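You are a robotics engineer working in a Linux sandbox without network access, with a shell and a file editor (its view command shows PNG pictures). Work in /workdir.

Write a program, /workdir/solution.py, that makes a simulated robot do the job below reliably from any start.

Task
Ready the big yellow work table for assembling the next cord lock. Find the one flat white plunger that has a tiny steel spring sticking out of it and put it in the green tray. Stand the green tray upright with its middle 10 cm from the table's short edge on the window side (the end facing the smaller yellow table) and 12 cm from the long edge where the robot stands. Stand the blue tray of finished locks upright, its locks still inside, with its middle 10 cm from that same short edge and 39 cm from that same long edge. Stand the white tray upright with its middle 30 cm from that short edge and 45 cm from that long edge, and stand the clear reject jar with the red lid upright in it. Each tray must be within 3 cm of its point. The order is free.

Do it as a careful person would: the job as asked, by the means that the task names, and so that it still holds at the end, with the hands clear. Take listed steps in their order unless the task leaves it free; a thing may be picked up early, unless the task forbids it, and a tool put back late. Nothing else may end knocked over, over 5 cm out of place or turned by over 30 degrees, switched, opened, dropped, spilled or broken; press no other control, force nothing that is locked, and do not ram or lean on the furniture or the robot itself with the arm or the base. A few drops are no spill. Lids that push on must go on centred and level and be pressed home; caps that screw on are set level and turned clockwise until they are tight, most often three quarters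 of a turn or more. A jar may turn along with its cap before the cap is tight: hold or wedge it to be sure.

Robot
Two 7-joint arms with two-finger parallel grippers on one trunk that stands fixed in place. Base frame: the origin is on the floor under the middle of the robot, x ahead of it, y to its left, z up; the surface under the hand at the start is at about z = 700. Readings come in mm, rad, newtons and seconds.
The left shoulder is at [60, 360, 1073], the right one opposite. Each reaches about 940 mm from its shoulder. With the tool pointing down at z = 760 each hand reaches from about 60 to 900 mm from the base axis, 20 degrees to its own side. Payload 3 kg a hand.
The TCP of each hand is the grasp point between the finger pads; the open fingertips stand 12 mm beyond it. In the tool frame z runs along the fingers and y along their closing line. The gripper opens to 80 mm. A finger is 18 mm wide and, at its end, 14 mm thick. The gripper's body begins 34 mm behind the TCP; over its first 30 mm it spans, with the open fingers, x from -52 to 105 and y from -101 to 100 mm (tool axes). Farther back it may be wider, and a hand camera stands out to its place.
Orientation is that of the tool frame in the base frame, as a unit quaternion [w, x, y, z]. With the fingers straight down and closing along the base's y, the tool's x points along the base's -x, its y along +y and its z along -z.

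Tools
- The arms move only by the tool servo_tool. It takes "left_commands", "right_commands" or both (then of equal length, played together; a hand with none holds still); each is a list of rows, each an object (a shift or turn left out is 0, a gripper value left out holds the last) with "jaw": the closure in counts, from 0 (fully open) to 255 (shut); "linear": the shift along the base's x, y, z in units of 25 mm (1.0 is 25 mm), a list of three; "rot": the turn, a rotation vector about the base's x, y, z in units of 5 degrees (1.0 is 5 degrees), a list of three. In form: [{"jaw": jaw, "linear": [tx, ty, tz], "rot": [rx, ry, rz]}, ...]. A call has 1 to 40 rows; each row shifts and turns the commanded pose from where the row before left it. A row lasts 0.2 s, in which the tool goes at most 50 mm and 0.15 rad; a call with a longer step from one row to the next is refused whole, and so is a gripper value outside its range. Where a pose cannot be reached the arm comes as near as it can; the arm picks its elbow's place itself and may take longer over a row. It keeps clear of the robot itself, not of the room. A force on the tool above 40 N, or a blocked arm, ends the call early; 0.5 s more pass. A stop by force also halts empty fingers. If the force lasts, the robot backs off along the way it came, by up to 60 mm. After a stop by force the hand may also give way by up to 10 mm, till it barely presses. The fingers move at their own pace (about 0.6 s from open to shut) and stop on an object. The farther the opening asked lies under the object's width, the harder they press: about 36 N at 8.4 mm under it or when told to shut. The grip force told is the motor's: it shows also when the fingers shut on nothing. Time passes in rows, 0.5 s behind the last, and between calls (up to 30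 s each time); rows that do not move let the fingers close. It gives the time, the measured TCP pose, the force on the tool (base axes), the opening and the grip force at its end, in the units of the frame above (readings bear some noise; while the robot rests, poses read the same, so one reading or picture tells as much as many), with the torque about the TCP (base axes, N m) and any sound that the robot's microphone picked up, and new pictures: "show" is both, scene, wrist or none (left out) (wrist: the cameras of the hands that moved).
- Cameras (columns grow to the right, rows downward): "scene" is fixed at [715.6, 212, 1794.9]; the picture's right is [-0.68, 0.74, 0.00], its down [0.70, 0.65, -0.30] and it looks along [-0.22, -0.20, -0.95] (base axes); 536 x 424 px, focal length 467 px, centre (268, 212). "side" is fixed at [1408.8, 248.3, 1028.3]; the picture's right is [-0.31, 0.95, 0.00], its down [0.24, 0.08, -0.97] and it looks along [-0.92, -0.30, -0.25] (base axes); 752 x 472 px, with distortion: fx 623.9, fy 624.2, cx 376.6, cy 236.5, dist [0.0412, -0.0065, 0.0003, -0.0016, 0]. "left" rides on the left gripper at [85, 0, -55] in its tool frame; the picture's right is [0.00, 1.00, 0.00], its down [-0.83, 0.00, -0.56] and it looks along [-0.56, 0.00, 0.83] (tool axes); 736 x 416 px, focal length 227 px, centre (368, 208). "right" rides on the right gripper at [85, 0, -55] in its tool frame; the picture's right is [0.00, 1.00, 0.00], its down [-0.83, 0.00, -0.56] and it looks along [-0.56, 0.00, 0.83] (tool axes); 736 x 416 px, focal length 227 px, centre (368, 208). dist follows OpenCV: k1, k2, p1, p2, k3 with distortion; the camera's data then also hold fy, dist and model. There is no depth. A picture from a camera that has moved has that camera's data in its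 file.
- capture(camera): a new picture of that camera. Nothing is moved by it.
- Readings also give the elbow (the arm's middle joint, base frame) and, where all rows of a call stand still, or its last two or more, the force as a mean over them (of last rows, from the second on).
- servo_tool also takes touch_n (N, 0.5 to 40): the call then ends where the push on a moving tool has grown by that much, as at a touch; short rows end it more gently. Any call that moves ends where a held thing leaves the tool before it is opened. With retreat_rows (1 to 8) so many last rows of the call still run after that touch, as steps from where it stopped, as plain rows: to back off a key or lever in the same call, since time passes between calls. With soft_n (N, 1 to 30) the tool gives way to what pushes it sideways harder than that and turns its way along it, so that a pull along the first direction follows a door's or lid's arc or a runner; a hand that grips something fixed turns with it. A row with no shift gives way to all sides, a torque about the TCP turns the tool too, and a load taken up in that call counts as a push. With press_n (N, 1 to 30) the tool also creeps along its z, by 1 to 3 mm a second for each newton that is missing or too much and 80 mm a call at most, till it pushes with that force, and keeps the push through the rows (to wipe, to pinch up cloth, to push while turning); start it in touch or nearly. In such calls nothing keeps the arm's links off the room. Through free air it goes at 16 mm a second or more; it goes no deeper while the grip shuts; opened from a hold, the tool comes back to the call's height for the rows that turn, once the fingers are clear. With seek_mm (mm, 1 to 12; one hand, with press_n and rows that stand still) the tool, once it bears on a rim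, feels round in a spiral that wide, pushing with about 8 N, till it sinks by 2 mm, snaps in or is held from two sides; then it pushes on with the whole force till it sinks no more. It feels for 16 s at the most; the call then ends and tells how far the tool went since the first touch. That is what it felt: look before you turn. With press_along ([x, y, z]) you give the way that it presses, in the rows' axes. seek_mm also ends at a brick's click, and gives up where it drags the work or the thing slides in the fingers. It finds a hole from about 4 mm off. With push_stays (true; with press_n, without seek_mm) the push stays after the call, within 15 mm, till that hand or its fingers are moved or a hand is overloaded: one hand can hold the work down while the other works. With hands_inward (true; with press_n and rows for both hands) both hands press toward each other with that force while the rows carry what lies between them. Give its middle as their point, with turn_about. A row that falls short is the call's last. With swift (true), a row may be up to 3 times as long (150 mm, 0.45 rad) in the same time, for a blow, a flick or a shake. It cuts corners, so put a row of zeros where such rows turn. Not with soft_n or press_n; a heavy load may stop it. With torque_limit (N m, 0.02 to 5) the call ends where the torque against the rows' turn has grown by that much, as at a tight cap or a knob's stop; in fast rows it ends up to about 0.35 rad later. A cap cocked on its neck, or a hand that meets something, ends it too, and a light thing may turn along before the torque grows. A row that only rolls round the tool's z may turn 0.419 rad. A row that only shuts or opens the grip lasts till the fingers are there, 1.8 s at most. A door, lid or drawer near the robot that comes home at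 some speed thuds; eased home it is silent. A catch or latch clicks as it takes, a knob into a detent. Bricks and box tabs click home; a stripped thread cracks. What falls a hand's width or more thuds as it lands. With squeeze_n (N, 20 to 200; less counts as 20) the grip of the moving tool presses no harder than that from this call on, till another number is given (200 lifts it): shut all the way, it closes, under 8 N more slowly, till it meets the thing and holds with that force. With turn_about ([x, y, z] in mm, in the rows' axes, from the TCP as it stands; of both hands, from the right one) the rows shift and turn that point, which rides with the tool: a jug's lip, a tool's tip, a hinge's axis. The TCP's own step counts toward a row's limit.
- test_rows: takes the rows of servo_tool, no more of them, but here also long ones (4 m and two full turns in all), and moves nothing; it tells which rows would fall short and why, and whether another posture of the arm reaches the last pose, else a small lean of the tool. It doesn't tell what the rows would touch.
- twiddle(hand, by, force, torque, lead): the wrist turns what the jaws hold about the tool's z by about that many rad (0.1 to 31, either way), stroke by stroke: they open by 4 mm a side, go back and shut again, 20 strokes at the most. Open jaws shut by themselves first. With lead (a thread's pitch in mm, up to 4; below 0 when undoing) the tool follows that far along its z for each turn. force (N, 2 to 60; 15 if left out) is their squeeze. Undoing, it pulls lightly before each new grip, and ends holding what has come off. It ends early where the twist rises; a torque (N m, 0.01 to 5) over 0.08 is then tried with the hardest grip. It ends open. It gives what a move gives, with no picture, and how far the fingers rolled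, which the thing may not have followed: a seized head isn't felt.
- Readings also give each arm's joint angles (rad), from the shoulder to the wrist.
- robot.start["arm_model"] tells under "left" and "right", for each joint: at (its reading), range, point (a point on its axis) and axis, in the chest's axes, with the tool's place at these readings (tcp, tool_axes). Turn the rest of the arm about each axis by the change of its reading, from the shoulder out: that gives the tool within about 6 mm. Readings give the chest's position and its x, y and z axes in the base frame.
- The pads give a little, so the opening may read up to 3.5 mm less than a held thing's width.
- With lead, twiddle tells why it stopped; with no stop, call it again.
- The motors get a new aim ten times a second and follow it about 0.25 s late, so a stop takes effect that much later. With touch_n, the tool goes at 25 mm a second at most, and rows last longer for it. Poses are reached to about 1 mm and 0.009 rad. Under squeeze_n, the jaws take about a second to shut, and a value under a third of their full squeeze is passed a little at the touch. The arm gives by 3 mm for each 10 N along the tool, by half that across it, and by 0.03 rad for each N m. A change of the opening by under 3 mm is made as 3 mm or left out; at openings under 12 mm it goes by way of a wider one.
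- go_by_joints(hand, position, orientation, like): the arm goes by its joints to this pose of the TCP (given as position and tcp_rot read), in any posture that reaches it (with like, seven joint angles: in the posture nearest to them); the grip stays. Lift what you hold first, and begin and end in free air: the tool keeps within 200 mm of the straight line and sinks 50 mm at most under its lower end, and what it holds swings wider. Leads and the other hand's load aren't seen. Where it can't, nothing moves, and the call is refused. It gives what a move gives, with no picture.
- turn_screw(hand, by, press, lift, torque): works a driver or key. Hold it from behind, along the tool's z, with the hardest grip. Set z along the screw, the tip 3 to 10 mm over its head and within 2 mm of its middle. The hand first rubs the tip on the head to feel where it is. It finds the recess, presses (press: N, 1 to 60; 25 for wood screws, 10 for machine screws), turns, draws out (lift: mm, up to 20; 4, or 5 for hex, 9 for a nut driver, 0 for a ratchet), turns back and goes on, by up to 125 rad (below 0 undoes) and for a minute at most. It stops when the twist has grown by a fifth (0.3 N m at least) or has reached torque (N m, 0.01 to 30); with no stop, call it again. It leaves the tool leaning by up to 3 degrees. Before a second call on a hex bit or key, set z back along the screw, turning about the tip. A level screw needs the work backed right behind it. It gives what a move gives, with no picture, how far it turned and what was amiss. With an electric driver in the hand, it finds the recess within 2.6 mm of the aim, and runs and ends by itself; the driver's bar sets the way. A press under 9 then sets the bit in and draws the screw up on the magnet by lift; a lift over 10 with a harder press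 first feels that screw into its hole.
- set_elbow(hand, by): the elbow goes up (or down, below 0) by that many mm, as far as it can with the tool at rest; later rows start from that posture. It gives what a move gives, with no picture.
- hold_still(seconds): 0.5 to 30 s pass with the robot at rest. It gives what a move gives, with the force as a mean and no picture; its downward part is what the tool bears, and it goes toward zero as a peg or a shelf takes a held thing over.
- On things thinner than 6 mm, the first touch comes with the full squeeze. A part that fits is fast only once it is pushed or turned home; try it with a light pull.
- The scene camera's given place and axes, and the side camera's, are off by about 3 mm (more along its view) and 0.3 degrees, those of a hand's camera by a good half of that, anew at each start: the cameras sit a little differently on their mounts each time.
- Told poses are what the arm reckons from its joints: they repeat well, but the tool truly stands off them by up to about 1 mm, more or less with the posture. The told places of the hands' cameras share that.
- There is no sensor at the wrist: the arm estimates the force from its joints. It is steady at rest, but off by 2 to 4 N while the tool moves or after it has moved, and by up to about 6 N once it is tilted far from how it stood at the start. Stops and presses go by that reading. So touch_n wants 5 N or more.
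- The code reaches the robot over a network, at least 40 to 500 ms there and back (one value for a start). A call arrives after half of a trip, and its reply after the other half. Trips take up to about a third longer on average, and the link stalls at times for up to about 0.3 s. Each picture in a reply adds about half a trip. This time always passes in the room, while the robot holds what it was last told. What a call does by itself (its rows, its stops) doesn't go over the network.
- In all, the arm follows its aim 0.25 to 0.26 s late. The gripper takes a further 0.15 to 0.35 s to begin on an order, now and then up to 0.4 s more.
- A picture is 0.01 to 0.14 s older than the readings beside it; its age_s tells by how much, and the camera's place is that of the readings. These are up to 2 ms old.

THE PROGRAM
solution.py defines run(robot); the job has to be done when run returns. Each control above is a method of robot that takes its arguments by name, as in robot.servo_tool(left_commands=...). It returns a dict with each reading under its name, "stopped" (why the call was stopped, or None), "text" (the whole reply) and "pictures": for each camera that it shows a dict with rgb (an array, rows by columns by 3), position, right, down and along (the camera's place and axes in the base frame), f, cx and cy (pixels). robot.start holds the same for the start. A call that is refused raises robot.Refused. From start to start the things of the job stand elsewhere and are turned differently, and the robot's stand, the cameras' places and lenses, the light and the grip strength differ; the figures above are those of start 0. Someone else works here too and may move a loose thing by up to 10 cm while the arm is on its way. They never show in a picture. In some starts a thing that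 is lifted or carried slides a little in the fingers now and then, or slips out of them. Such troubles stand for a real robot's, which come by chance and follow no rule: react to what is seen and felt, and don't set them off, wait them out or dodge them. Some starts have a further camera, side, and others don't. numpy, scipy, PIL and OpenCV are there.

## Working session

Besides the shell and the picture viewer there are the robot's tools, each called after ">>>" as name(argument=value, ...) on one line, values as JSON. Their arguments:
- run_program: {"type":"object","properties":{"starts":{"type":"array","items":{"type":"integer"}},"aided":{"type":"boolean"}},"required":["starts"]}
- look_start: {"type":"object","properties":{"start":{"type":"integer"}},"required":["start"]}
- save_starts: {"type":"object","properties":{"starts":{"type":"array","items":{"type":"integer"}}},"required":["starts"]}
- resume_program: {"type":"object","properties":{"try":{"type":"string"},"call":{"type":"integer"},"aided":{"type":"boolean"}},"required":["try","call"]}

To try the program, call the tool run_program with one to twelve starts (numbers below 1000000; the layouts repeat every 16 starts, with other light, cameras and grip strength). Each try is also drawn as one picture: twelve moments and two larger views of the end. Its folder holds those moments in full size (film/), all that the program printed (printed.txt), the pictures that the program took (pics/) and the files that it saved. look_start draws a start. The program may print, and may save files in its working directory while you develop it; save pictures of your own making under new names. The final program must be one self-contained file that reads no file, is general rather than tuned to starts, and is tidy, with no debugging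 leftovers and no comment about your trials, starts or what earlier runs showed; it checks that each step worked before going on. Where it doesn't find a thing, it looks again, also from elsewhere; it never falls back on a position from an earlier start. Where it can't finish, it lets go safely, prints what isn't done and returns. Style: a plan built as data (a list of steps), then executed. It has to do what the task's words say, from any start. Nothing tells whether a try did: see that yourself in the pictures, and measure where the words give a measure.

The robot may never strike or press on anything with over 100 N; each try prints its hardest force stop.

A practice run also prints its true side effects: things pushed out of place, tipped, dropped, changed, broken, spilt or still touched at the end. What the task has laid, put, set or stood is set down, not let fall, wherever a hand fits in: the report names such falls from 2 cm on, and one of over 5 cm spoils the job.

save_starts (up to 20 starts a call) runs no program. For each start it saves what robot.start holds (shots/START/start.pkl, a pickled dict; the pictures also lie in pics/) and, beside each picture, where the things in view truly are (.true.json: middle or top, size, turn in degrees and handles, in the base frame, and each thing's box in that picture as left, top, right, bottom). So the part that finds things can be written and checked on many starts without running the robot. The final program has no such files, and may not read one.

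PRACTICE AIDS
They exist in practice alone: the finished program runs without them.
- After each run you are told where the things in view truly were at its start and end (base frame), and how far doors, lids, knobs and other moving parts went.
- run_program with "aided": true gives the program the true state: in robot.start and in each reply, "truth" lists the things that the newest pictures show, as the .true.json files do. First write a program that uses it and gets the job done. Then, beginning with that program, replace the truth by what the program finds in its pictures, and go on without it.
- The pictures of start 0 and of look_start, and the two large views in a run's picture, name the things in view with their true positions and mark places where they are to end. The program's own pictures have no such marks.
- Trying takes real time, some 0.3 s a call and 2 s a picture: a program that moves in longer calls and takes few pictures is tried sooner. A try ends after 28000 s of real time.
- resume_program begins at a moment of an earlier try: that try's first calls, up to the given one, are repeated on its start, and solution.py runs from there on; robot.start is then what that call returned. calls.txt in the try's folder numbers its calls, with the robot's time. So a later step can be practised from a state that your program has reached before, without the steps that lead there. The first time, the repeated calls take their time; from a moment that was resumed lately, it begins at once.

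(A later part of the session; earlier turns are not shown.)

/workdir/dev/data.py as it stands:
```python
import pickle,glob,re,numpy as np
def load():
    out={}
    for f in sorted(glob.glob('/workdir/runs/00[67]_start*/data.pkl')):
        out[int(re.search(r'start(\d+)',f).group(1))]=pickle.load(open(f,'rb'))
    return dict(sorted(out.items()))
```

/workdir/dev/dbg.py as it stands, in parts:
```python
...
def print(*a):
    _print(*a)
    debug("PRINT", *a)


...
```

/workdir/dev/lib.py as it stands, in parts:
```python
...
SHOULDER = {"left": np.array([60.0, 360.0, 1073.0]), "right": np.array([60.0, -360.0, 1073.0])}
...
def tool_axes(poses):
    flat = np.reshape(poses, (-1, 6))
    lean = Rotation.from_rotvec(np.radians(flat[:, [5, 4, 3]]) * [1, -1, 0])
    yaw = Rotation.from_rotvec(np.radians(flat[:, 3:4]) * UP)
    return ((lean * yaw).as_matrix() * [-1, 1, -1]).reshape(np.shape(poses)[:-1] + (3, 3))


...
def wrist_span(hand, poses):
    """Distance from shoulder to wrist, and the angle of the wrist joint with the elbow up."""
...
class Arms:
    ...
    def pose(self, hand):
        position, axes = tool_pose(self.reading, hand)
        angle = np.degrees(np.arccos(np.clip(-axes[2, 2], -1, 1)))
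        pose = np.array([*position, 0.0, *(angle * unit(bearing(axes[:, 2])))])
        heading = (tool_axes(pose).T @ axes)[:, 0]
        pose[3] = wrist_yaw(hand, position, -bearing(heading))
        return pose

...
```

>>> run_program(starts=[10,11,12,13,14,15])

```text
start 10: the program ran to its end; ended at 317 s after 145 calls; force stops 0; side effects: none; picture: runs/013_start10/film.png
truly, at the start (base frame, mm): cord lock plunger with a spring on it middle [233.0, 92.0, 702.0], turned -148.0 degrees; pass tray top [657.0, -38.0, 704.0], turned -90.0 degrees; green parts tray middle [657.0, -38.0, 717.0], turned -90.0 degrees; assembly spot top [310.0, 150.0, 700.0], turned -90.0 degrees; blue parts tray middle [501.0, -320.0, 717.0], turned -179.0 degrees; yellow work table top [650.0, -70.0, 700.0], turned -90.0 degrees; white parts tray middle [842.0, -334.0, 715.0], turned -104.0 degrees; reject jar middle [685.0, -364.0, 744.0], turned -128.0 degrees; reject tray top [842.0, -334.0, 704.0], turned -104.0 degrees; jar lid middle [685.0, -364.0, 784.0], turned -128.0 degrees; cord lock button middle [502.0, -349.0, 708.0], slid to -0.0 (shut 0.0, open 3.0); finished cord lock middle [500.0, -343.0, 708.0], turned -164.0 degrees; finished cord lock middle [538.0, -344.0, 708.0], turned -81.0 degrees; cord lock button middle [545.0, -343.0, 708.0], slid to -0.0 (shut 0.0, open 3.0); cord lock button middle [467.0, -335.0, 708.0], slid to -0.0 (shut 0.0, open 3.0); finished cord lock middle [462.0, -339.0, 708.0], turned -45.0 degrees
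truly, at the end (base frame, mm): cord lock plunger with a spring on it middle [338.0, 229.0, 706.0], turned -166.0 degrees; pass tray top [339.0, 233.0, 704.0], turned -90.0 degrees; green parts tray middle [339.0, 233.0, 717.0], turned -90.0 degrees; assembly spot top [310.0, 150.0, 700.0], turned -90.0 degrees; blue parts tray middle [608.0, 233.0, 717.0], turned 180.0 degrees; yellow work table top [650.0, -70.0, 700.0], turned -90.0 degrees; white parts tray middle [670.0, 32.0, 715.0], turned 0.0 degrees; reject jar middle [672.0, 33.0, 748.0], turned -112.0 degrees; reject tray top [670.0, 32.0, 704.0], turned 0.0 degrees; finished cord lock middle [340.0, -355.0, 704.0], turned -90.0 degrees; finished cord lock middle [400.0, -370.0, 704.0], turned -6.0 degrees; finished cord lock middle [375.0, -310.0, 704.0], turned -72.0 degrees; finished cord lock middle [315.0, -295.0, 704.0], turned -74.0 degrees; cord lock button middle [321.0, -293.0, 704.0], slid to -0.0 (shut 0.0, open 3.0); parts scoop middle [350.0, -510.0, 716.0], turned -75.0 degrees; finished cord lock middle [350.0, -250.0, 704.0], turned 57.0 degrees
truly, parts that move: cord lock button slides from 0 (shut) to 3 (open) mm: -0 at the start, -0 to -0 on the way, -0 at the end; kitchen scale tare button slides from 0 (shut) to 2 (open) mm: -0 at the start, -0 to -0 on the way, -0 at the end
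The table is ready.

start 11: the program ran to its end; ended at 473 s after 253 calls; force stops 0; side effects: none; picture: runs/013_start11/film.png
truly, at the start (base frame, mm): cord lock plunger with a spring on it middle [303.0, 107.0, 702.0], turned -26.0 degrees; pass tray top [680.0, 140.0, 704.0], turned -90.0 degrees; green parts tray middle [680.0, 140.0, 717.0], turned -90.0 degrees; assembly spot top [360.0, 200.0, 700.0], turned -90.0 degrees; blue parts tray middle [645.0, -114.0, 717.0], turned 126.0 degrees; yellow work table top [700.0, -20.0, 700.0], turned -90.0 degrees; white parts tray middle [870.0, -138.0, 715.0], turned 69.0 degrees; reject jar middle [760.0, -272.0, 744.0], turned 142.0 degrees; reject tray top [870.0, -138.0, 704.0], turned 69.0 degrees; jar lid middle [760.0, -272.0, 784.0], turned 142.0 degrees; finished cord lock middle [647.0, -159.0, 708.0], turned -136.0 degrees; cord lock button middle [651.0, -163.0, 708.0], slid to -0.0 (shut 0.0, open 3.0); cord lock button middle [622.0, -131.0, 708.0], slid to -0.0 (shut 0.0, open 3.0); finished cord lock middle [460.0, -215.0, 704.0], turned 145.0 degrees; finished cord lock middle [626.0, -126.0, 708.0], turned 141.0 degrees; cord lock button middle [456.0, -220.0, 704.0], slid to -0.0 (shut 0.0, open 3.0)
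truly, at the end (base frame, mm): cord lock plunger with a spring on it middle [391.0, 281.0, 706.0], turned 31.0 degrees; pass tray top [390.0, 282.0, 704.0], turned -90.0 degrees; green parts tray middle [390.0, 282.0, 717.0], turned -90.0 degrees; assembly spot top [360.0, 200.0, 700.0], turned -90.0 degrees; blue parts tray middle [663.0, 281.0, 717.0], turned 91.0 degrees; yellow work table top [700.0, -20.0, 700.0], turned -90.0 degrees; white parts tray middle [945.0, -114.0, 715.0], turned 69.0 degrees; reject jar middle [798.0, -158.0, 744.0], turned 142.0 degrees; reject tray top [945.0, -114.0, 704.0], turned 69.0 degrees; parts scoop middle [400.0, -460.0, 716.0], turned -75.0 degrees; finished cord lock middle [390.0, -305.0, 704.0], turned -90.0 degrees; cord lock button middle [396.0, -305.0, 704.0], slid to -0.0 (shut 0.0, open 3.0); marker pen middle [330.0, -500.0, 709.0], turned -82.0 degrees; finished cord lock middle [450.0, -320.0, 704.0], turned -6.0 degrees; cord lock button middle [451.0, -314.0, 704.0], slid to -0.0 (shut 0.0, open 3.0); finished cord lock middle [365.0, -245.0, 704.0], turned -74.0 degrees
truly, parts that move: cord lock button slides from 0 (shut) to 3 (open) mm: -0 at the start, -0 to -0 on the way, -0 at the end; kitchen scale tare button slides from 0 (shut) to 2 (open) mm: -0 at the start, -0 to -0 on the way, -0 at the end
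white tray: the white tray has been moved
white tray: no hand can take the white tray on from where it is
white tray: no hand can take the white tray on from where it is
white tray: no hand can take the white tray on from where it is
white tray: no hand can take the white tray on from where it is
white tray: no hand can take the white tray on from where it is
Not done: white tray stand at (300, 450); jar stand in white tray

start 12: the program ran to its end; ended at 356 s after 161 calls; force stops 0; side effects: none; picture: runs/013_start12/film.png
truly, at the start (base frame, mm): cord lock plunger with a spring on it middle [377.0, 142.0, 702.0], turned -20.0 degrees; pass tray top [607.0, -28.0, 704.0], turned -90.0 degrees; green parts tray middle [607.0, -28.0, 717.0], turned -90.0 degrees; assembly spot top [310.0, 150.0, 700.0], turned -90.0 degrees; blue parts tray middle [603.0, -289.0, 717.0], turned 3.0 degrees; yellow work table top [650.0, -70.0, 700.0], turned -90.0 degrees; white parts tray middle [788.0, -57.0, 715.0], turned 39.0 degrees; reject jar middle [635.0, -156.0, 744.0], turned 72.0 degrees; reject tray top [788.0, -57.0, 704.0], turned 39.0 degrees; jar lid middle [635.0, -156.0, 784.0], turned 72.0 degrees; finished cord lock middle [641.0, -269.0, 708.0], turned 137.0 degrees; cord lock button middle [601.0, -260.0, 708.0], slid to -0.0 (shut 0.0, open 3.0); cord lock button middle [637.0, -273.0, 708.0], slid to -0.0 (shut 0.0, open 3.0); finished cord lock middle [603.0, -266.0, 708.0], turned 18.0 degrees; finished cord lock middle [565.0, -266.0, 708.0], turned 101.0 degrees; cord lock button middle [558.0, -268.0, 708.0], slid to -0.0 (shut 0.0, open 3.0)
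truly, at the end (base frame, mm): cord lock plunger with a spring on it middle [341.0, 229.0, 706.0], turned -15.0 degrees; pass tray top [339.0, 229.0, 704.0], turned -90.0 degrees; green parts tray middle [339.0, 229.0, 717.0], turned -90.0 degrees; assembly spot top [310.0, 150.0, 700.0], turned -90.0 degrees; blue parts tray middle [608.0, 233.0, 717.0], turned 90.0 degrees; yellow work table top [650.0, -70.0, 700.0], turned -90.0 degrees; white parts tray middle [669.0, 36.0, 715.0], turned 90.0 degrees; reject jar middle [669.0, 34.0, 748.0], turned 57.0 degrees; reject tray top [669.0, 36.0, 704.0], turned 90.0 degrees; finished cord lock middle [340.0, -355.0, 704.0], turned -90.0 degrees; finished cord lock middle [400.0, -370.0, 704.0], turned -6.0 degrees; cord lock button middle [401.0, -364.0, 704.0], slid to -0.0 (shut 0.0, open 3.0); finished cord lock middle [375.0, -310.0, 704.0], turned -72.0 degrees; finished cord lock middle [315.0, -295.0, 704.0], turned -74.0 degrees; cord lock button middle [321.0, -293.0, 704.0], slid to -0.0 (shut 0.0, open 3.0); cord lock button middle [381.0, -308.0, 704.0], slid to -0.0 (shut 0.0, open 3.0)
truly, parts that move: cord lock button slides from 0 (shut) to 3 (open) mm: -0 at the start, -0 to -0 on the way, -0 at the end; kitchen scale tare button slides from 0 (shut) to 2 (open) mm: -0 at the start, -0 to -0 on the way, -0 at the end
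The table is ready.

start 13: the program ran to its end; ended at 312 s after 137 calls; force stops 0; side effects: none; picture: runs/013_start13/film.png
truly, at the start (base frame, mm): cord lock plunger with a spring on it middle [294.0, 67.0, 702.0], turned 113.0 degrees; pass tray top [651.0, 254.0, 704.0], turned -90.0 degrees; green parts tray middle [651.0, 254.0, 717.0], turned -90.0 degrees; assembly spot top [310.0, 150.0, 700.0], turned -90.0 degrees; blue parts tray middle [538.0, -284.0, 717.0], turned 7.0 degrees; yellow work table top [650.0, -70.0, 700.0], turned -90.0 degrees; white parts tray middle [734.0, -38.0, 715.0], turned 113.0 degrees; reject jar middle [722.0, -365.0, 744.0], turned 76.0 degrees; reject tray top [734.0, -38.0, 704.0], turned 113.0 degrees; finished cord lock middle [498.0, -265.0, 708.0], turned 106.0 degrees; cord lock button middle [534.0, -255.0, 708.0], slid to -0.0 (shut 0.0, open 3.0); cord lock button middle [492.0, -266.0, 708.0], slid to -0.0 (shut 0.0, open 3.0); finished cord lock middle [536.0, -261.0, 708.0], turned 23.0 degrees; cord lock button middle [570.0, -265.0, 708.0], slid to -0.0 (shut 0.0, open 3.0); finished cord lock middle [574.0, -260.0, 708.0], turned 142.0 degrees; cord lock button middle [508.0, -303.0, 708.0], slid to -0.0 (shut 0.0, open 3.0)
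truly, at the end (base frame, mm): cord lock plunger with a spring on it middle [339.0, 228.0, 706.0], turned 106.0 degrees; pass tray top [339.0, 227.0, 704.0], turned -90.0 degrees; green parts tray middle [339.0, 227.0, 717.0], turned -90.0 degrees; assembly spot top [310.0, 150.0, 700.0], turned -90.0 degrees; blue parts tray middle [608.0, 231.0, 717.0], turned 0.0 degrees; yellow work table top [650.0, -70.0, 700.0], turned -90.0 degrees; white parts tray middle [670.0, 28.0, 715.0], turned 90.0 degrees; reject jar middle [675.0, 20.0, 748.0], turned 92.0 degrees; reject tray top [670.0, 28.0, 704.0], turned 90.0 degrees; finished cord lock middle [340.0, -355.0, 704.0], turned -90.0 degrees; finished cord lock middle [400.0, -370.0, 704.0], turned -6.0 degrees; cord lock button middle [401.0, -364.0, 704.0], slid to -0.0 (shut 0.0, open 3.0); finished cord lock middle [375.0, -310.0, 704.0], turned -72.0 degrees; finished cord lock middle [315.0, -295.0, 704.0], turned -74.0 degrees; parts scoop middle [350.0, -510.0, 716.0], turned -75.0 degrees; finished cord lock middle [350.0, -250.0, 704.0], turned 57.0 degrees
truly, parts that move: cord lock button slides from 0 (shut) to 3 (open) mm: -0 at the start, -0 to -0 on the way, -0 at the end; kitchen scale tare button slides from 0 (shut) to 2 (open) mm: -0 at the start, -0 to -0 on the way, -0 at the end
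The table is ready.

start 14: the program ran to its end; ended at 296 s after 145 calls; force stops 0; side effects: none; picture: runs/013_start14/film.png
truly, at the start (base frame, mm): cord lock plunger with a spring on it middle [308.0, 87.0, 702.0], turned 35.0 degrees; pass tray top [713.0, 218.0, 704.0], turned -90.0 degrees; green parts tray middle [713.0, 218.0, 717.0], turned -90.0 degrees; assembly spot top [310.0, 200.0, 700.0], turned -90.0 degrees; blue parts tray middle [520.0, -271.0, 717.0], turned 173.0 degrees; yellow work table top [650.0, -20.0, 700.0], turned -90.0 degrees; white parts tray middle [699.0, -111.0, 715.0], turned -4.0 degrees; reject jar middle [705.0, -251.0, 744.0], turned 166.0 degrees; reject tray top [699.0, -111.0, 704.0], turned -4.0 degrees; cord lock housing middle [505.0, 135.0, 704.0], turned 75.0 degrees; cord lock housing middle [490.0, 140.0, 704.0], turned 72.0 degrees; cord lock housing middle [465.0, 154.0, 704.0], turned -40.0 degrees; cord lock plunger middle [524.0, 124.0, 702.0], turned 4.0 degrees; cord lock housing middle [488.0, 118.0, 711.0], turned 71.0 degrees; cord lock housing middle [442.0, 150.0, 704.0], turned 149.0 degrees; cord lock housing middle [467.0, 128.0, 704.0], turned -148.0 degrees
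truly, at the end (base frame, mm): cord lock plunger with a spring on it middle [338.0, 279.0, 706.0], turned -1.0 degrees; pass tray top [340.0, 282.0, 704.0], turned -180.0 degrees; green parts tray middle [340.0, 282.0, 717.0], turned -180.0 degrees; assembly spot top [310.0, 200.0, 700.0], turned -90.0 degrees; blue parts tray middle [608.0, 281.0, 717.0], turned -180.0 degrees; yellow work table top [650.0, -20.0, 700.0], turned -90.0 degrees; white parts tray middle [670.0, 83.0, 715.0], turned 180.0 degrees; reject jar middle [666.0, 91.0, 748.0], turned -179.0 degrees; reject tray top [670.0, 83.0, 704.0], turned 180.0 degrees; parts scoop middle [350.0, -460.0, 716.0], turned -75.0 degrees; finished cord lock middle [340.0, -305.0, 704.0], turned -90.0 degrees; finished cord lock middle [400.0, -320.0, 704.0], turned -6.0 degrees; marker pen middle [280.0, -500.0, 709.0], turned -82.0 degrees; finished cord lock middle [375.0, -260.0, 704.0], turned -72.0 degrees; finished cord lock middle [315.0, -245.0, 704.0], turned -74.0 degrees; finished cord lock middle [350.0, -200.0, 704.0], turned 57.0 degrees
truly, parts that move: cord lock button slides from 0 (shut) to 3 (open) mm: -0 at the start, -0 to -0 on the way, -0 at the end; kitchen scale tare button slides from 0 (shut) to 2 (open) mm: -0 at the start, -0 to -0 on the way, -0 at the end
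white tray: the white tray has been moved
The table is ready.

start 15: the program ran to its end; ended at 325 s after 173 calls; force stops 0; side effects: cord lock plunger with a spring on it was let fall 3 cm into its place; picture: runs/013_start15/film.png
truly, at the start (base frame, mm): cord lock plunger with a spring on it middle [249.0, 207.0, 702.0], turned 47.0 degrees; pass tray top [694.0, 277.0, 704.0], turned -90.0 degrees; green parts tray middle [694.0, 277.0, 717.0], turned -90.0 degrees; assembly spot top [310.0, 200.0, 700.0], turned -90.0 degrees; blue parts tray middle [602.0, -286.0, 717.0], turned 178.0 degrees; yellow work table top [650.0, -20.0, 700.0], turned -90.0 degrees; white parts tray middle [892.0, -138.0, 715.0], turned -117.0 degrees; reject jar middle [612.0, -75.0, 744.0], turned -159.0 degrees; reject tray top [892.0, -138.0, 704.0], turned -117.0 degrees; jar lid middle [612.0, -75.0, 784.0], turned -159.0 degrees; cord lock button middle [566.0, -255.0, 708.0], slid to -0.0 (shut 0.0, open 3.0); finished cord lock middle [603.0, -266.0, 708.0], turned 105.0 degrees; cord lock button middle [597.0, -268.0, 708.0], slid to -0.0 (shut 0.0, open 3.0); finished cord lock middle [566.0, -261.0, 708.0], turned -1.0 degrees; cord lock button middle [635.0, -272.0, 708.0], slid to -0.0 (shut 0.0, open 3.0); finished cord lock middle [641.0, -270.0, 708.0], turned 104.0 degrees
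truly, at the end (base frame, mm): cord lock plunger with a spring on it middle [324.0, 285.0, 706.0], turned 147.0 degrees; pass tray top [339.0, 281.0, 704.0], turned -90.0 degrees; green parts tray middle [339.0, 281.0, 717.0], turned -90.0 degrees; assembly spot top [310.0, 200.0, 700.0], turned -90.0 degrees; blue parts tray middle [610.0, 284.0, 717.0], turned -105.0 degrees; yellow work table top [650.0, -20.0, 700.0], turned -90.0 degrees; white parts tray middle [673.0, 82.0, 715.0], turned -91.0 degrees; reject jar middle [678.0, 82.0, 748.0], turned -175.0 degrees; reject tray top [673.0, 82.0, 704.0], turned -91.0 degrees; parts scoop middle [350.0, -460.0, 716.0], turned -75.0 degrees; finished cord lock middle [340.0, -305.0, 704.0], turned -90.0 degrees; cord lock button middle [346.0, -305.0, 704.0], slid to -0.0 (shut 0.0, open 3.0); finished cord lock middle [400.0, -320.0, 704.0], turned -6.0 degrees; marker pen middle [280.0, -500.0, 709.0], turned -82.0 degrees; finished cord lock middle [375.0, -260.0, 704.0], turned -72.0 degrees; cord lock button middle [381.0, -258.0, 704.0], slid to -0.0 (shut 0.0, open 3.0)
truly, parts that move: cord lock button slides from 0 (shut) to 3 (open) mm: -0 at the start, -0 to -0 on the way, -0 at the end; kitchen scale tare button slides from 0 (shut) to 2 (open) mm: -0 at the start, -0 to -0 on the way, -0 at the end
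plunger: it slipped out of the fingers
plunger: it slipped out of the fingers
The table is ready.
```

```bash
cd /workdir; python3 dev/sumup.py 013 2>&1 | tail -30; cat runs/013_start11/log.txt | cut -c1-220 | tail -60
```

```text
== 013_start10
   p:l L43, g:r, X, b:r L57, j:r L42 ASIDE, b:r L35, w:r, j:r L47, [The table is ready.]
== 013_start11
   p:l L43, g:l, b:l, w:r, [white tray: the white tray has been moved], [white tray: no hand can take the white tray on from where it is], [white tray: no hand can take the white tray on from where it is], [white tray: no hand can take the white tray on from where it is], [white tray: no hand can take the white tray on from where it is], [white tray: no hand can take the white tray on from where it is], j:r ASIDE, j:r ASIDE, j:r ASIDE, j:r ASIDE, j:r ASIDE, j:r ASIDE, j:r ASIDE, j:r ASIDE, j:r ASIDE, [Not done: white tray stand at (300, 450); jar stand in white tra]
== 013_start12
   p:r L44, j:r ASIDE, p:r L43, g:l L35, b:r L89, j:r ASIDE, b:r, w:r, j:r L47, [The table is ready.]
== 013_start13
   p:l L43, g:l, b:r L57, w:r ASIDE, b:r, w:r, j:r L47, [The table is ready.]
== 013_start14
   p:l L43, g:l, b:l L101, w:r ASIDE, b:l, w:r, [white tray: the white tray has been moved], w:r, j:r L47, [The table is ready.]
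== 013_start15
   p:l p-20 L43, [plunger: it slipped out of the fingers], p:l L43, [plunger: it slipped out of the fingers], g:l ASIDE, g:r, X, g:l, b:r L55, w:r p15 L73, j:r ASIDE, w:r p15, j:r L47, [The table is ready.]
set down 5.018462455971755 62.3
  send right 1 {} -> [814.8, -203.2, 761.9, 15.4, 0.2, 0.0] 80.0 [-1.2, -0.2, 0.5] None 
  send right 4 {} -> [814.1, -203.4, 806.3, 15.4, 0.1, 0.0] 80.0 [-0.9, -1.1, 0.3] None 
  send right 22 {} -> [330.2, -380.0, 1099.6, 14.9, 0.1, 0.2] 80.0 [-0.3, -0.5, 0.2] None 
survey {'green tray': ([392.0, 281.0], 90), 'blue tray': ([666.0, 281.0], 91), 'white tray': ([950.0, -113.0], 68), 'jar': ([815.0, -203.0], 0)}
route jar Hold(hand='right', offset=(0, 0), z=np.float64(761.0), lean=(0, 0), opening=80.0) 15 cost 3202 lift 12 to [ 800. -158.  773.   15.    0.    0.] False
test every row is in reach
  send right 22 {} -> [815.4, -203.0, 846.6, 14.9, 0.1, 0.1] 80.0 [-0.2, 0.0, 1.5] None 
refind jar [ 814.9 -202.7] 0.0 1.0
  send right 1 {} -> [814.6, -203.2, 845.6, 14.8, 0.1, -0.5] 80.0 [-0.8, -0.7, 0.1] None 
  send right 3 {} -> [815.2, -202.2, 811.8, 14.8, 0.1, 0.1] 80.0 [-1.6, -0.8, 1.4] None 
  send right 21 {'touch_n': 6.0} -> [815.4, -202.3, 760.4, 15.3, -0.2, 0.1] 80.0 [-1.5, -0.3, 1.2] None 
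  send right 1 {} -> [815.4, -202.3, 760.4, 15.3, -0.3, 0.2] 62.5 [-1.5, -0.3, 1.3] None 
shut 62.5
  send right 2 {} -> [814.9, -203.4, 772.6, 15.3, -0.3, 0.2] 62.5 [-0.2, 0.1, -0.8] None 
  send right 4 {} -> [799.7, -157.6, 773.0, 14.6, 0.0, -0.3] 62.5 [0.0, -1.2, -0.2] None 
  send right 1 {} -> [799.5, -157.2, 772.9, 15.2, 0.2, 0.1] 62.5 [-1.1, -0.8, 0.8] None 
  send right 10 {'touch_n': 6.0} -> [799.8, -158.3, 760.3, 15.2, 0.1, 0.2] 62.5 [-1.6, -0.7, 6.3] None 
set down 3.330780907126081 62.5
  send right 1 {} -> [799.8, -158.3, 760.3, 15.2, 0.1, 0.1] 80.0 [-0.1, 0.1, 2.3] None 
  send right 4 {} -> [799.1, -158.5, 801.5, 15.2, 0.1, 0.1] 80.0 [-1.6, -0.3, 0.1] None 
  send right 22 {} -> [330.3, -380.1, 1099.3, 14.6, -0.2, -0.3] 80.0 [-0.4, 0.0, 0.3] None 
survey {'green tray': ([392.0, 281.0], 90), 'blue tray': ([666.0, 281.0], 91), 'white tray': ([950.0, -113.0], 69), 'jar': ([800.0, -158.0], 0)}
route jar Hold(hand='right', offset=(0, 0), z=np.float64(761.0), lean=(0, 0), opening=80.0) 15 cost 3205 lift 12 to [ 815. -203.  773.   15.    0.    0.] False
test every row is in reach
  send right 22 {} -> [800.4, -158.8, 847.0, 15.1, -0.0, 0.1] 80.0 [-1.1, 0.2, 1.2] None 
refind jar [ 799.2 -158.5] 0.0 1.0
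  send right 1 {} -> [798.6, -158.5, 845.0, 15.1, -0.1, 0.1] 80.0 [-0.5, 0.3, 1.4] None 
  send right 3 {} -> [799.1, -158.5, 811.7, 15.1, -0.1, 0.1] 80.0 [-0.8, 0.3, 1.3] None 
  send right 21 {'touch_n': 6.0} -> [799.3, -157.9, 761.1, 14.9, 0.3, -0.3] 80.0 [0.2, -0.8, 2.0] None 
  send right 1 {} -> [799.2, -157.9, 760.9, 14.9, 0.3, -0.3] 62.4 [0.2, -0.7, 2.1] None 
shut 62.4
  send right 2 {} -> [799.7, -158.6, 772.4, 15.1, -0.2, -0.1] 62.4 [-0.9, -1.1, -0.1] None 
  send right 3 {} -> [813.7, -203.1, 773.0, 15.2, -0.0, 0.3] 62.4 [-2.1, -0.7, 0.5] None 
  send right 1 {} -> [814.8, -203.2, 773.0, 15.1, 0.4, -0.3] 62.4 [-0.6, -1.8, 0.2] None 
  send right 10 {'touch_n': 6.0} -> [815.0, -202.4, 760.9, 14.7, 0.2, -0.3] 62.4 [-1.3, -1.0, 5.6] None 
set down 3.9526080561821124 62.4
  send right 1 {} -> [815.0, -202.5, 760.9, 14.7, 0.2, -0.3] 80.0 [0.5, -0.8, 0.2] None 
  send right 4 {} -> [814.6, -202.5, 801.8, 14.7, -0.2, -0.1] 80.0 [0.0, 0.0, 0.0] None 
  send right 22 {} -> [330.0, -379.5, 1099.4, 15.3, -0.0, 0.1] 80.0 [0.3, -0.1, -0.1] None 
survey {'green tray': ([392.0, 281.0], 90), 'blue tray': ([666.0, 281.0], 91), 'white tray': ([950.0, -113.0], 68), 'jar': ([815.0, -202.0], 0)}
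route jar Hold(hand='right', offset=(0, 0), z=np.float64(761.0), lean=(0, 0), opening=80.0) 15 cost 3192 lift 12 to [ 800. -158.  773.   15.    0.    0.] False
test every row is in reach
  send right 22 {} -> [814.8, -202.5, 846.6, 14.8, 0.1, -0.1] 80.0 [-1.1, -0.6, 0.9] None 
refind jar [ 814.6 -201.9] -0.0 1.0
  send right 1 {} -> [814.6, -201.9, 845.1, 14.8, 0.0, -0.1] 80.0 [-0.5, 0.5, 1.7] None 
  send right 3 {} -> [814.7, -201.5, 811.5, 15.2, 0.1, 0.2] 80.0 [-0.7, 0.2, 0.8] None 
  send right 21 {'touch_n': 6.0} -> [814.9, -202.3, 760.4, 15.2, -0.0, 0.2] 80.0 [-0.5, 0.0, 1.1] None 
  send right 1 {} -> [814.8, -202.3, 760.4, 15.2, -0.0, 0.2] 62.5 [-0.5, 0.1, 1.1] None 
shut 62.5
  send right 2 {} -> [814.1, -201.8, 772.2, 14.7, -0.1, -0.4] 62.5 [0.1, -1.1, -1.2] None 
  send right 3 {} -> [800.1, -158.0, 773.2, 15.2, -0.0, 0.1] 62.5 [-1.3, -0.3, 0.8] None 
  send right 1 {} -> [800.0, -157.8, 773.2, 15.2, -0.0, 0.2] 62.5 [-0.7, -0.1, 0.6] None 
  send right 10 {'touch_n': 6.0} -> [799.8, -157.7, 760.4, 14.7, 0.1, 0.0] 62.5 [-0.4, -0.8, 5.6] None 
set down 3.4120039456807016 62.5
  send right 1 {} -> [799.8, -157.7, 760.4, 14.7, -0.1, -0.1] 79.5 [-0.9, -0.1, 0.7] None 
  send right 4 {} -> [798.9, -157.7, 801.6, 14.7, -0.1, -0.1] 79.5 [-0.6, 0.1, -1.4] None 
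  send right 22 {} -> [330.2, -380.3, 1099.4, 15.3, 0.3, 0.0] 79.5 [-1.0, -0.2, -0.1] None 
survey {'green tray': ([392.0, 281.0], 90), 'blue tray': ([666.0, 281.0], 91), 'white tray': ([950.0, -113.0], 68), 'jar': ([800.0, -158.0], 0)}
PRINT Not done: white tray stand at (300, 450); jar stand in white tray
```

View /workdir/runs/013_start11/film.png

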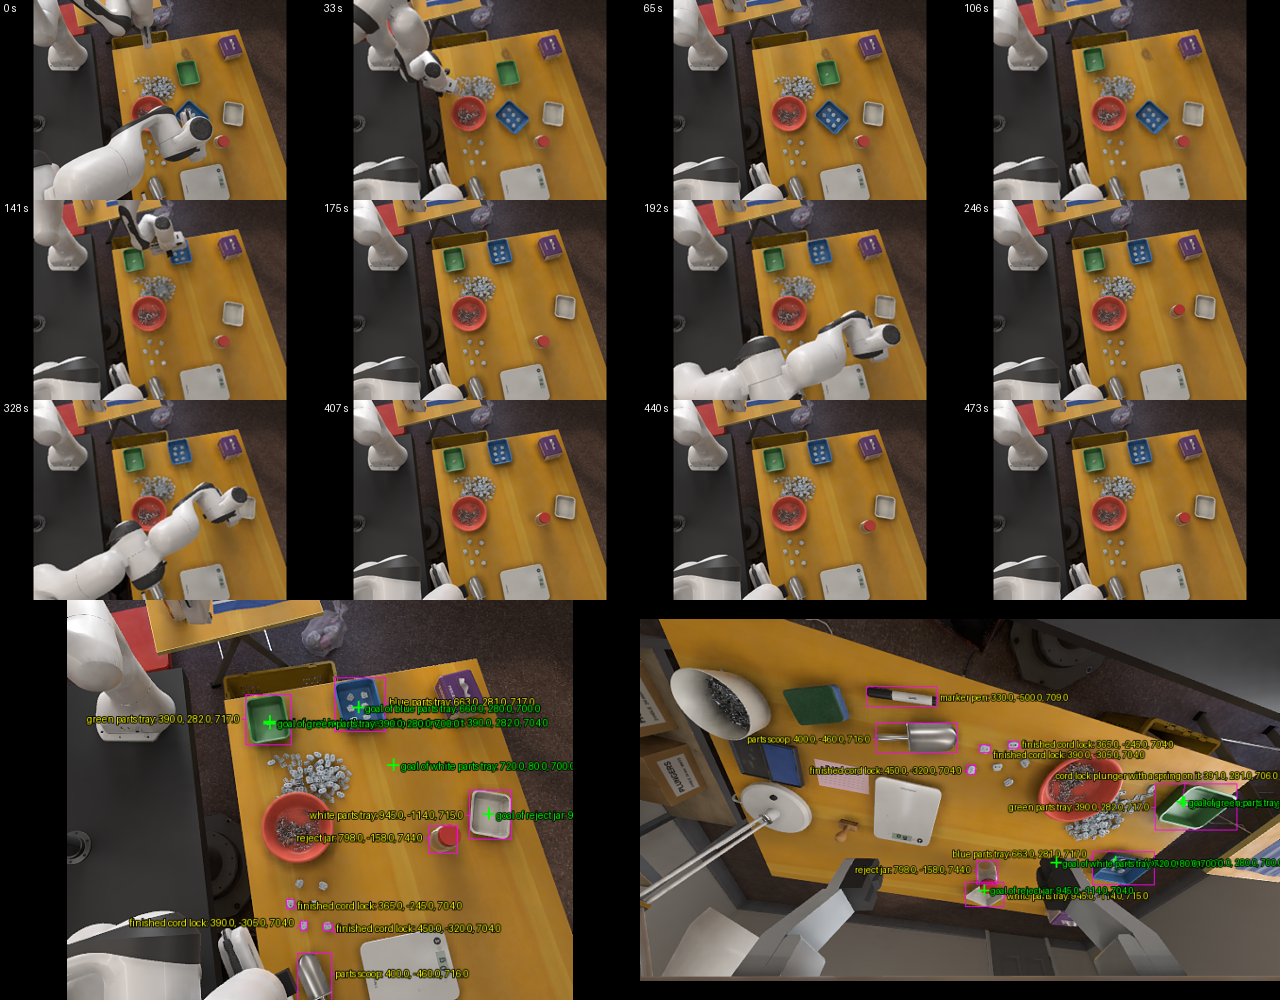

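```bash
cd /workdir; ls shots/104 shots/104/pics 2>/dev/null; ls runs/007_start104; cat dev/t1.py | head -30; sed -n 1,30p dev/t6.py; python3 - <<'E'
import json,glob,numpy as np
for n in range(96,112):
    fs=glob.glob(f'shots/{n}/pics/*.true.json') or glob.glob(f'shots/{n%16}/pics/*.true.json')
    T={}
    for f in fs:
        d=json.load(open(f))
        for t in (d if isinstance(d,list) else d.get('things',d)):
            if isinstance(t,dict): T[t.get('name')]=t
    out=[]
    for k in ('cord lock plunger with a spring on it','green parts tray','blue parts tray','white parts tray','reject jar'):
        if k in T:
            p=np.array(T[k].get('middle'))[:2]; out.append(f"{k[:5]} {p.round().astype(int)} R{min(np.hypot(p[0]-60,p[1]-s) for s in (360,-360)):.0f}")
    print(n%16,' | '.join(out))
E
```

```text
calls.txt
data.pkl
film
film.png
pics
printed.txt
solution.py
from data import *; from lib import *; from mont import mont
import time
A=load()
TN={'green tray':'green parts tray','blue tray':'blue parts tray','white tray':'white parts tray','jar':'reject jar'}
def V(d): return View(d['cam'],d['pic'],d['read'])
def corner(a):
    t=a['truth']['yellow work table']; s=1 if t['yaw']<0 else -1
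    return np.array(t['top'][:2])+s*np.array([-430,400]),s
if __name__=='__main__':
  for n,a in A.items():
    t0=time.time()
    vs=[V(d) for d in a['D'] if d['tag']=='park']
    T=Table(vs); c,s=corner(a)
    err=[np.round(T.point(*p)-(c+s*np.array([p[1],-p[0]])),1).tolist() for p in((100,120),(300,450))]
    out=f'{n} {err} yaw {T.yaw:.1f} sup {T.end[2]:.0f} {T.front[2]:.0f} L {T.sides[1][1]+T.sides[3][1]:.0f} W {T.sides[0][1]+T.sides[2][1]:.0f}|'
    g=Grid((150,-800),(1150,800),3.0); al=T.inset(g.xy)>0
    for k,sh in SHAPES.items():
        tr=a['truth'][TN[k]]; z=700+sh.height
        m=match_top(sh,vs,g,al,z); m2=match_top(sh,vs,g,al&(np.linalg.norm(g.xy-tr['centre'][:2],axis=-1)>50),z)
        f=fit_top(sh,vs,m,z)
        out+=f' {k[0]} {m.score:.2f}/{m2.score:.2f} {f.score:.2f} e{np.linalg.norm(f.xy-tr["centre"][:2]):.1f}'
    print(out,f'{time.time()-t0:.1f}s')
# offline planning test with a fake robot
from t1 import *
import lib,sys
class FakeArms(Arms):
    def __init__(s,a): s.a=a; s.reading=dict([d for d in a['D'] if d['tag']=='park'][0]['read'])
    def park(s,h): pass
    def picture(s,c): return V([d for d in s.a['D'] if d['tag']=='park' and d['cam']==c][0])
    def can_follow(s,h,p): return True
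PL='cord lock plunger with a spring on it'
ims=[]
lib.debug=lambda *a: None
for n,a in A.items():
    if len(sys.argv)>1 and str(n) not in sys.argv[1:]: continue
    class R: start={}
    j=Job(R); j.arms=FakeArms(a); j.survey(); t0=time.time()
    v=V([d for d in a['D'] if d['tag']=='p200'][0]); j.places['plunger']=j.spring_plunger_in(v); j.plunger_view=v
    H=j.heights(); im=cv2.applyColorMap(np.clip(H*2.4,0,255).astype(np.uint8),cv2.COLORMAP_HOT); im[j.table.inset(MAP.xy)<0]=(60,40,40)
    im=cv2.resize(im,None,fx=2,fy=2,interpolation=cv2.INTER_NEAREST); out=f'{n}'
    for (action,thing,aim),col in zip(PLAN,[(255,0,255),(0,255,0),(255,128,0),(255,255,255),(0,255,255)]):
        for rep in range(3):
            if action=='stand at': goal=Goal(j.table.point(*aim),0.1,j.table.yaw,90.,None)
            elif action=='put in': goal=Goal(j.places[aim].xy,22.,0,1.,aim)
            else: goal=Goal(j.places[aim].xy,.1,j.places[aim].yaw,180.,aim)
            try: r=j.choose_route(thing,goal,lambda xy:4*np.linalg.norm(xy-goal.xy,axis=-1))
            except Trouble as e: out+=f' | {thing[0]} NONE'; break
            h=r.grasp.hold; P=np.array([p[:2]-turned(h.offset,p[3]) for p in r.poses])
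            cv2.polylines(im,[np.rint((P-MAP.low)/2.5)[:,::-1].astype(np.int32)],False,col,1)
            out+=f' | {thing[0]} {h.hand[0]} p{h.lean[0]} c{r.cost:.0f} L{r.poses[:,2].max()-h.z:.0f}'+('' if r.arrives else ' RELAY')
            j.places[thing]=Place(P[-1],j.places[thing].yaw+r.poses[-1][3]-r.grasp.yaw,0)
            if r.arrives: breakTraceback (most recent call last):
  File "<stdin>", line 12, in <module>
IndexError: too many indices for array: array is 0-dimensional, but 1 were indexed
```

>>> look_start(start=8)

```text
time: 0.0
left_position: [524.2, 53.7, 918.9]
left_tcp_rot: [0.0, 0.0, 1.0, 0.001]
left_contact_force: [0.0, 0.0, 0.0]
left_moment: [0.0, 0.0, 0.0]
left_width: 80.0
left_finger_force: 0.0
left_joint angles: [0.506, 0.236, 0.079, 2.189, -0.03, 0.717, 0.604]
left_elbow: [191.0, 280.2, 1360.9]
right_position: [446.2, -356.3, 965.4]
right_tcp_rot: [0.0, 0.0, 1.0, 0.001]
right_contact_force: [0.0, 0.0, 0.0]
right_moment: [0.0, 0.0, 0.0]
right_width: 80.0
right_finger_force: 0.1
right_joint angles: [-0.045, -0.326, 0.058, 2.723, 0.03, 0.745, -0.012]
right_elbow: [37.1, -354.1, 1399.0]
chest position: [0.1, 0.1, 1073.0]
chest axes: [[1.0, 0.0004, 0.0], [-0.0004, 1.0, 0.0], [0.0, 0.0, 1.0]]
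pictures: runs/014_start8/pics/000_scene.png, runs/014_start8/pics/000_right.png, runs/014_start8/pics/000_left.png, runs/014_start8/pics/000_side.png
```

View /workdir/runs/014_start8/pics/000_scene.png

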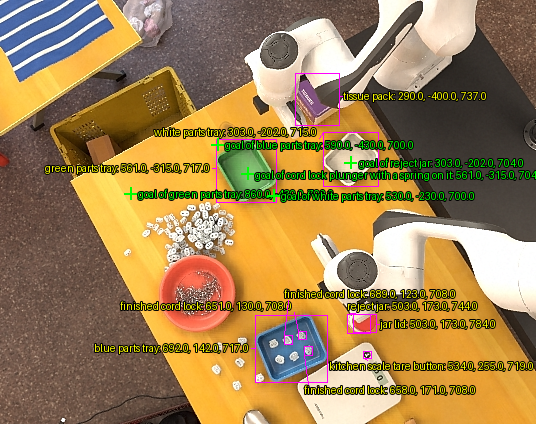

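```bash
cd /workdir/dev; python3 - <<'E'
from data import *
import numpy as np
A=load()
for n,a in A.items():
    T=a['truth']; out=[]
    for k in ('cord lock plunger with a spring on it','green parts tray','blue parts tray','white parts tray','reject jar'):
        p=np.array(T[k]['centre'])[:2]; out.append(f"{k[:5]} {p.round().astype(int)} R{min(np.hypot(p[0]-60,p[1]-s) for s in (360,-360)):.0f}")
    print(n%16,' | '.join(out))
print(A[104]['truth']['cord lock plunger with a spring on it'])
for k,t in A[104]['truth'].items():
    p=t.get('centre',t.get('top'))
    if p is not None and np.hypot(p[0]-900,p[1]+290)<130: print(k,np.round(p))
print([ (d['tag'],d['cam']) for d in A[104]['D']])
E
```

```text
0 cord  [230 166] R258 | green [672 267] R619 | blue  [ 588 -210] R549 | white [ 884 -105] R863 | rejec [ 745 -270] R691
1 cord  [247  16] R392 | green [655 142] R634 | blue  [ 578 -145] R561 | white [ 814 -103] R797 | rejec [ 640 -323] R581
2 cord  [248  31] R379 | green [678 143] R655 | blue  [ 578 -172] R551 | white [825  26] R835 | rejec [ 642 -329] R583
3 cord  [337 266] R293 | green [721 259] R669 | blue  [ 695 -204] R654 | white [ 913 -212] R866 | rejec [778 -82] R770
4 cord  [241 264] R205 | green [683 138] R661 | blue  [ 510 -319] R452 | white [846 -72] R837 | rejec [ 735 -260] R682
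5 cord  [227  34] R366 | green [681  82] R680 | blue  [ 529 -333] R470 | white [ 737 -292] R680 | rejec [ 580 -136] R566
6 cord  [366 145] R374 | green [729 -23] R749 | blue  [ 572 -312] R514 | white [ 894 -308] R836 | rejec [ 630 -140] R611
7 cord  [244  15] R391 | green [735 258] R683 | blue  [ 514 -277] R462 | white [ 671 -112] R659 | rejec [ 723 -304] R665
8 cord  [ 939 -284] R882 | green [ 561 -315] R503 | blue  [692 142] R669 | white [ 303 -202] R290 | rejec [503 173] R481
9 cord  [298  43] R396 | green [624 257] R573 | blue  [ 564 -303] R507 | white [ 815 -137] R787 | rejec [ 617 -156] R593
10 cord  [233  92] R319 | green [657 -38] R678 | blue  [ 501 -320] R443 | white [ 842 -334] R782 | rejec [ 685 -364] R625
11 cord  [303 107] R351 | green [680 140] R658 | blue  [ 645 -114] R635 | white [ 870 -138] R840 | rejec [ 760 -272] R706
12 cord  [377 142] R385 | green [607 -28] R640 | blue  [ 603 -289] R548 | white [788 -57] R789 | rejec [ 635 -156] R610
13 cord  [294  67] R375 | green [651 254] R600 | blue  [ 538 -284] R484 | white [734 -38] R747 | rejec [ 722 -365] R662
14 cord  [308  87] R369 | green [713 218] R668 | blue  [ 520 -271] R469 | white [ 699 -111] R686 | rejec [ 705 -251] R654
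15 cord  [249 207] R243 | green [694 277] R639 | blue  [ 602 -286] R547 | white [ 892 -138] R861 | rejec [612 -75] R621
{'name': 'cord lock plunger with a spring on it', 'centre': [939.0, -284.0, 702.0], 'size': [18.0, 14.0, 4.0], 'yaw': -165.0, 'tilt': 0, 'foot_top_z': [700.0, 703.0]}
cord lock plunger with a spring on it [ 939. -284.  702.]
assembly spot [ 890. -350.  700.]
scorched cord lock housing [ 869. -189.  704.]
coil spring [ 938. -277.  702.]
[('far', 'left'), ('far', 'right'), ('park', 'left'), ('park', 'right'), ('park', 'scene'), ('blue', 'left'), ('reject', 'left'), ('p200', 'right'), ('p150', 'right'), ('p120', 'right'), ('green', 'right'), ('white', 'right')]
```

```bash
cd /workdir/dev; cat > t14.py <<'E'
from lib import *
from scipy.optimize import differential_evolution
S=SHOULDER['right']
def pts(op):
    tips=np.array([(x,s*(op/2+y),z) for x in(-9,9) for s in(-1,1) for y,z in((0,12),(14,12),(24,-12))])
    body=np.array([(x,y,-34) for x in(-32,32) for y in(-101,101)]+[(-52,y,-34) for y in(-30,30)]+[(105,y,-42) for y in(-30,30)])
    return tips,body
def reach(v,z0,op,floor,full=False,L=718):
    yaw,lx,ly=v; pose=np.array([0,0,0,yaw,lx,ly]); ax=tool_axes(pose); tips,body=pts(op)
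    T=tips@ax.T; B=body@ax.T
    best=-1e9
    for k in range(len(T)):
        if tips[k,2]<12: continue
        c=T[k]; 
        if T[:,2].min()<c[2]-(z0-floor) : continue
        pen=max(0,704-(B[:,2].min()-c[2]+z0))*20
        lo,hi=600,1000
        for _ in range(18):
            m=(lo+hi)/2; pose[:3]=np.array([60+m,-360,z0])-c
            if wrist_span('right',pose)[0]<=L: lo=m
            else: hi=m
        if lo-pen>best: best=lo-pen; bk=k
    return (best,tips[bk]) if full else -best
for z0,floor in((703.5,703.4),(703.5,701.5),(723,722.9)):
  for op in(0,40,80):
    r=differential_evolution(reach,[(90,199),(0,60),(-50,50)],args=(z0,op,floor),seed=1,maxiter=25,popsize=10,tol=1e-5)
    print(z0,floor,op,np.round(r.x,1),reach(r.x,z0,op,floor,True))
E
OMP_NUM_THREADS=1 timeout 500 python3 t14.py
```

```text
703.5 703.4 0 [159.7  43.4 -16.2] (880.0140380859375, array([ -9., -14.,  12.]))
703.5 703.4 40 [148.5  39.5 -24.4] (888.7222290039062, array([ -9., -34.,  12.]))
703.5 703.4 80 [145.3  37.9 -27. ] (899.5880126953125, array([ -9., -54.,  12.]))
703.5 701.5 0 [198.8  43.6  15.5] (879.827880859375, array([-9., 14., 12.]))
703.5 701.5 40 [148.9  39.8 -24. ] (888.8092041015625, array([ -9., -34.,  12.]))
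703.5 701.5 80 [144.5  37.6 -26.3] (899.5437622070312, array([ -9., -54.,  12.]))
723 722.9 0 [153.   57.4 -29.2] (893.1259155273438, array([ -9., -14.,  12.]))
723 722.9 40 [147.4  53.9 -34.5] (902.9067993164062, array([ -9., -34.,  12.]))
723 722.9 80 [143.4  51.8 -38.5] (914.2044067382812, array([ -9., -54.,  12.]))
```

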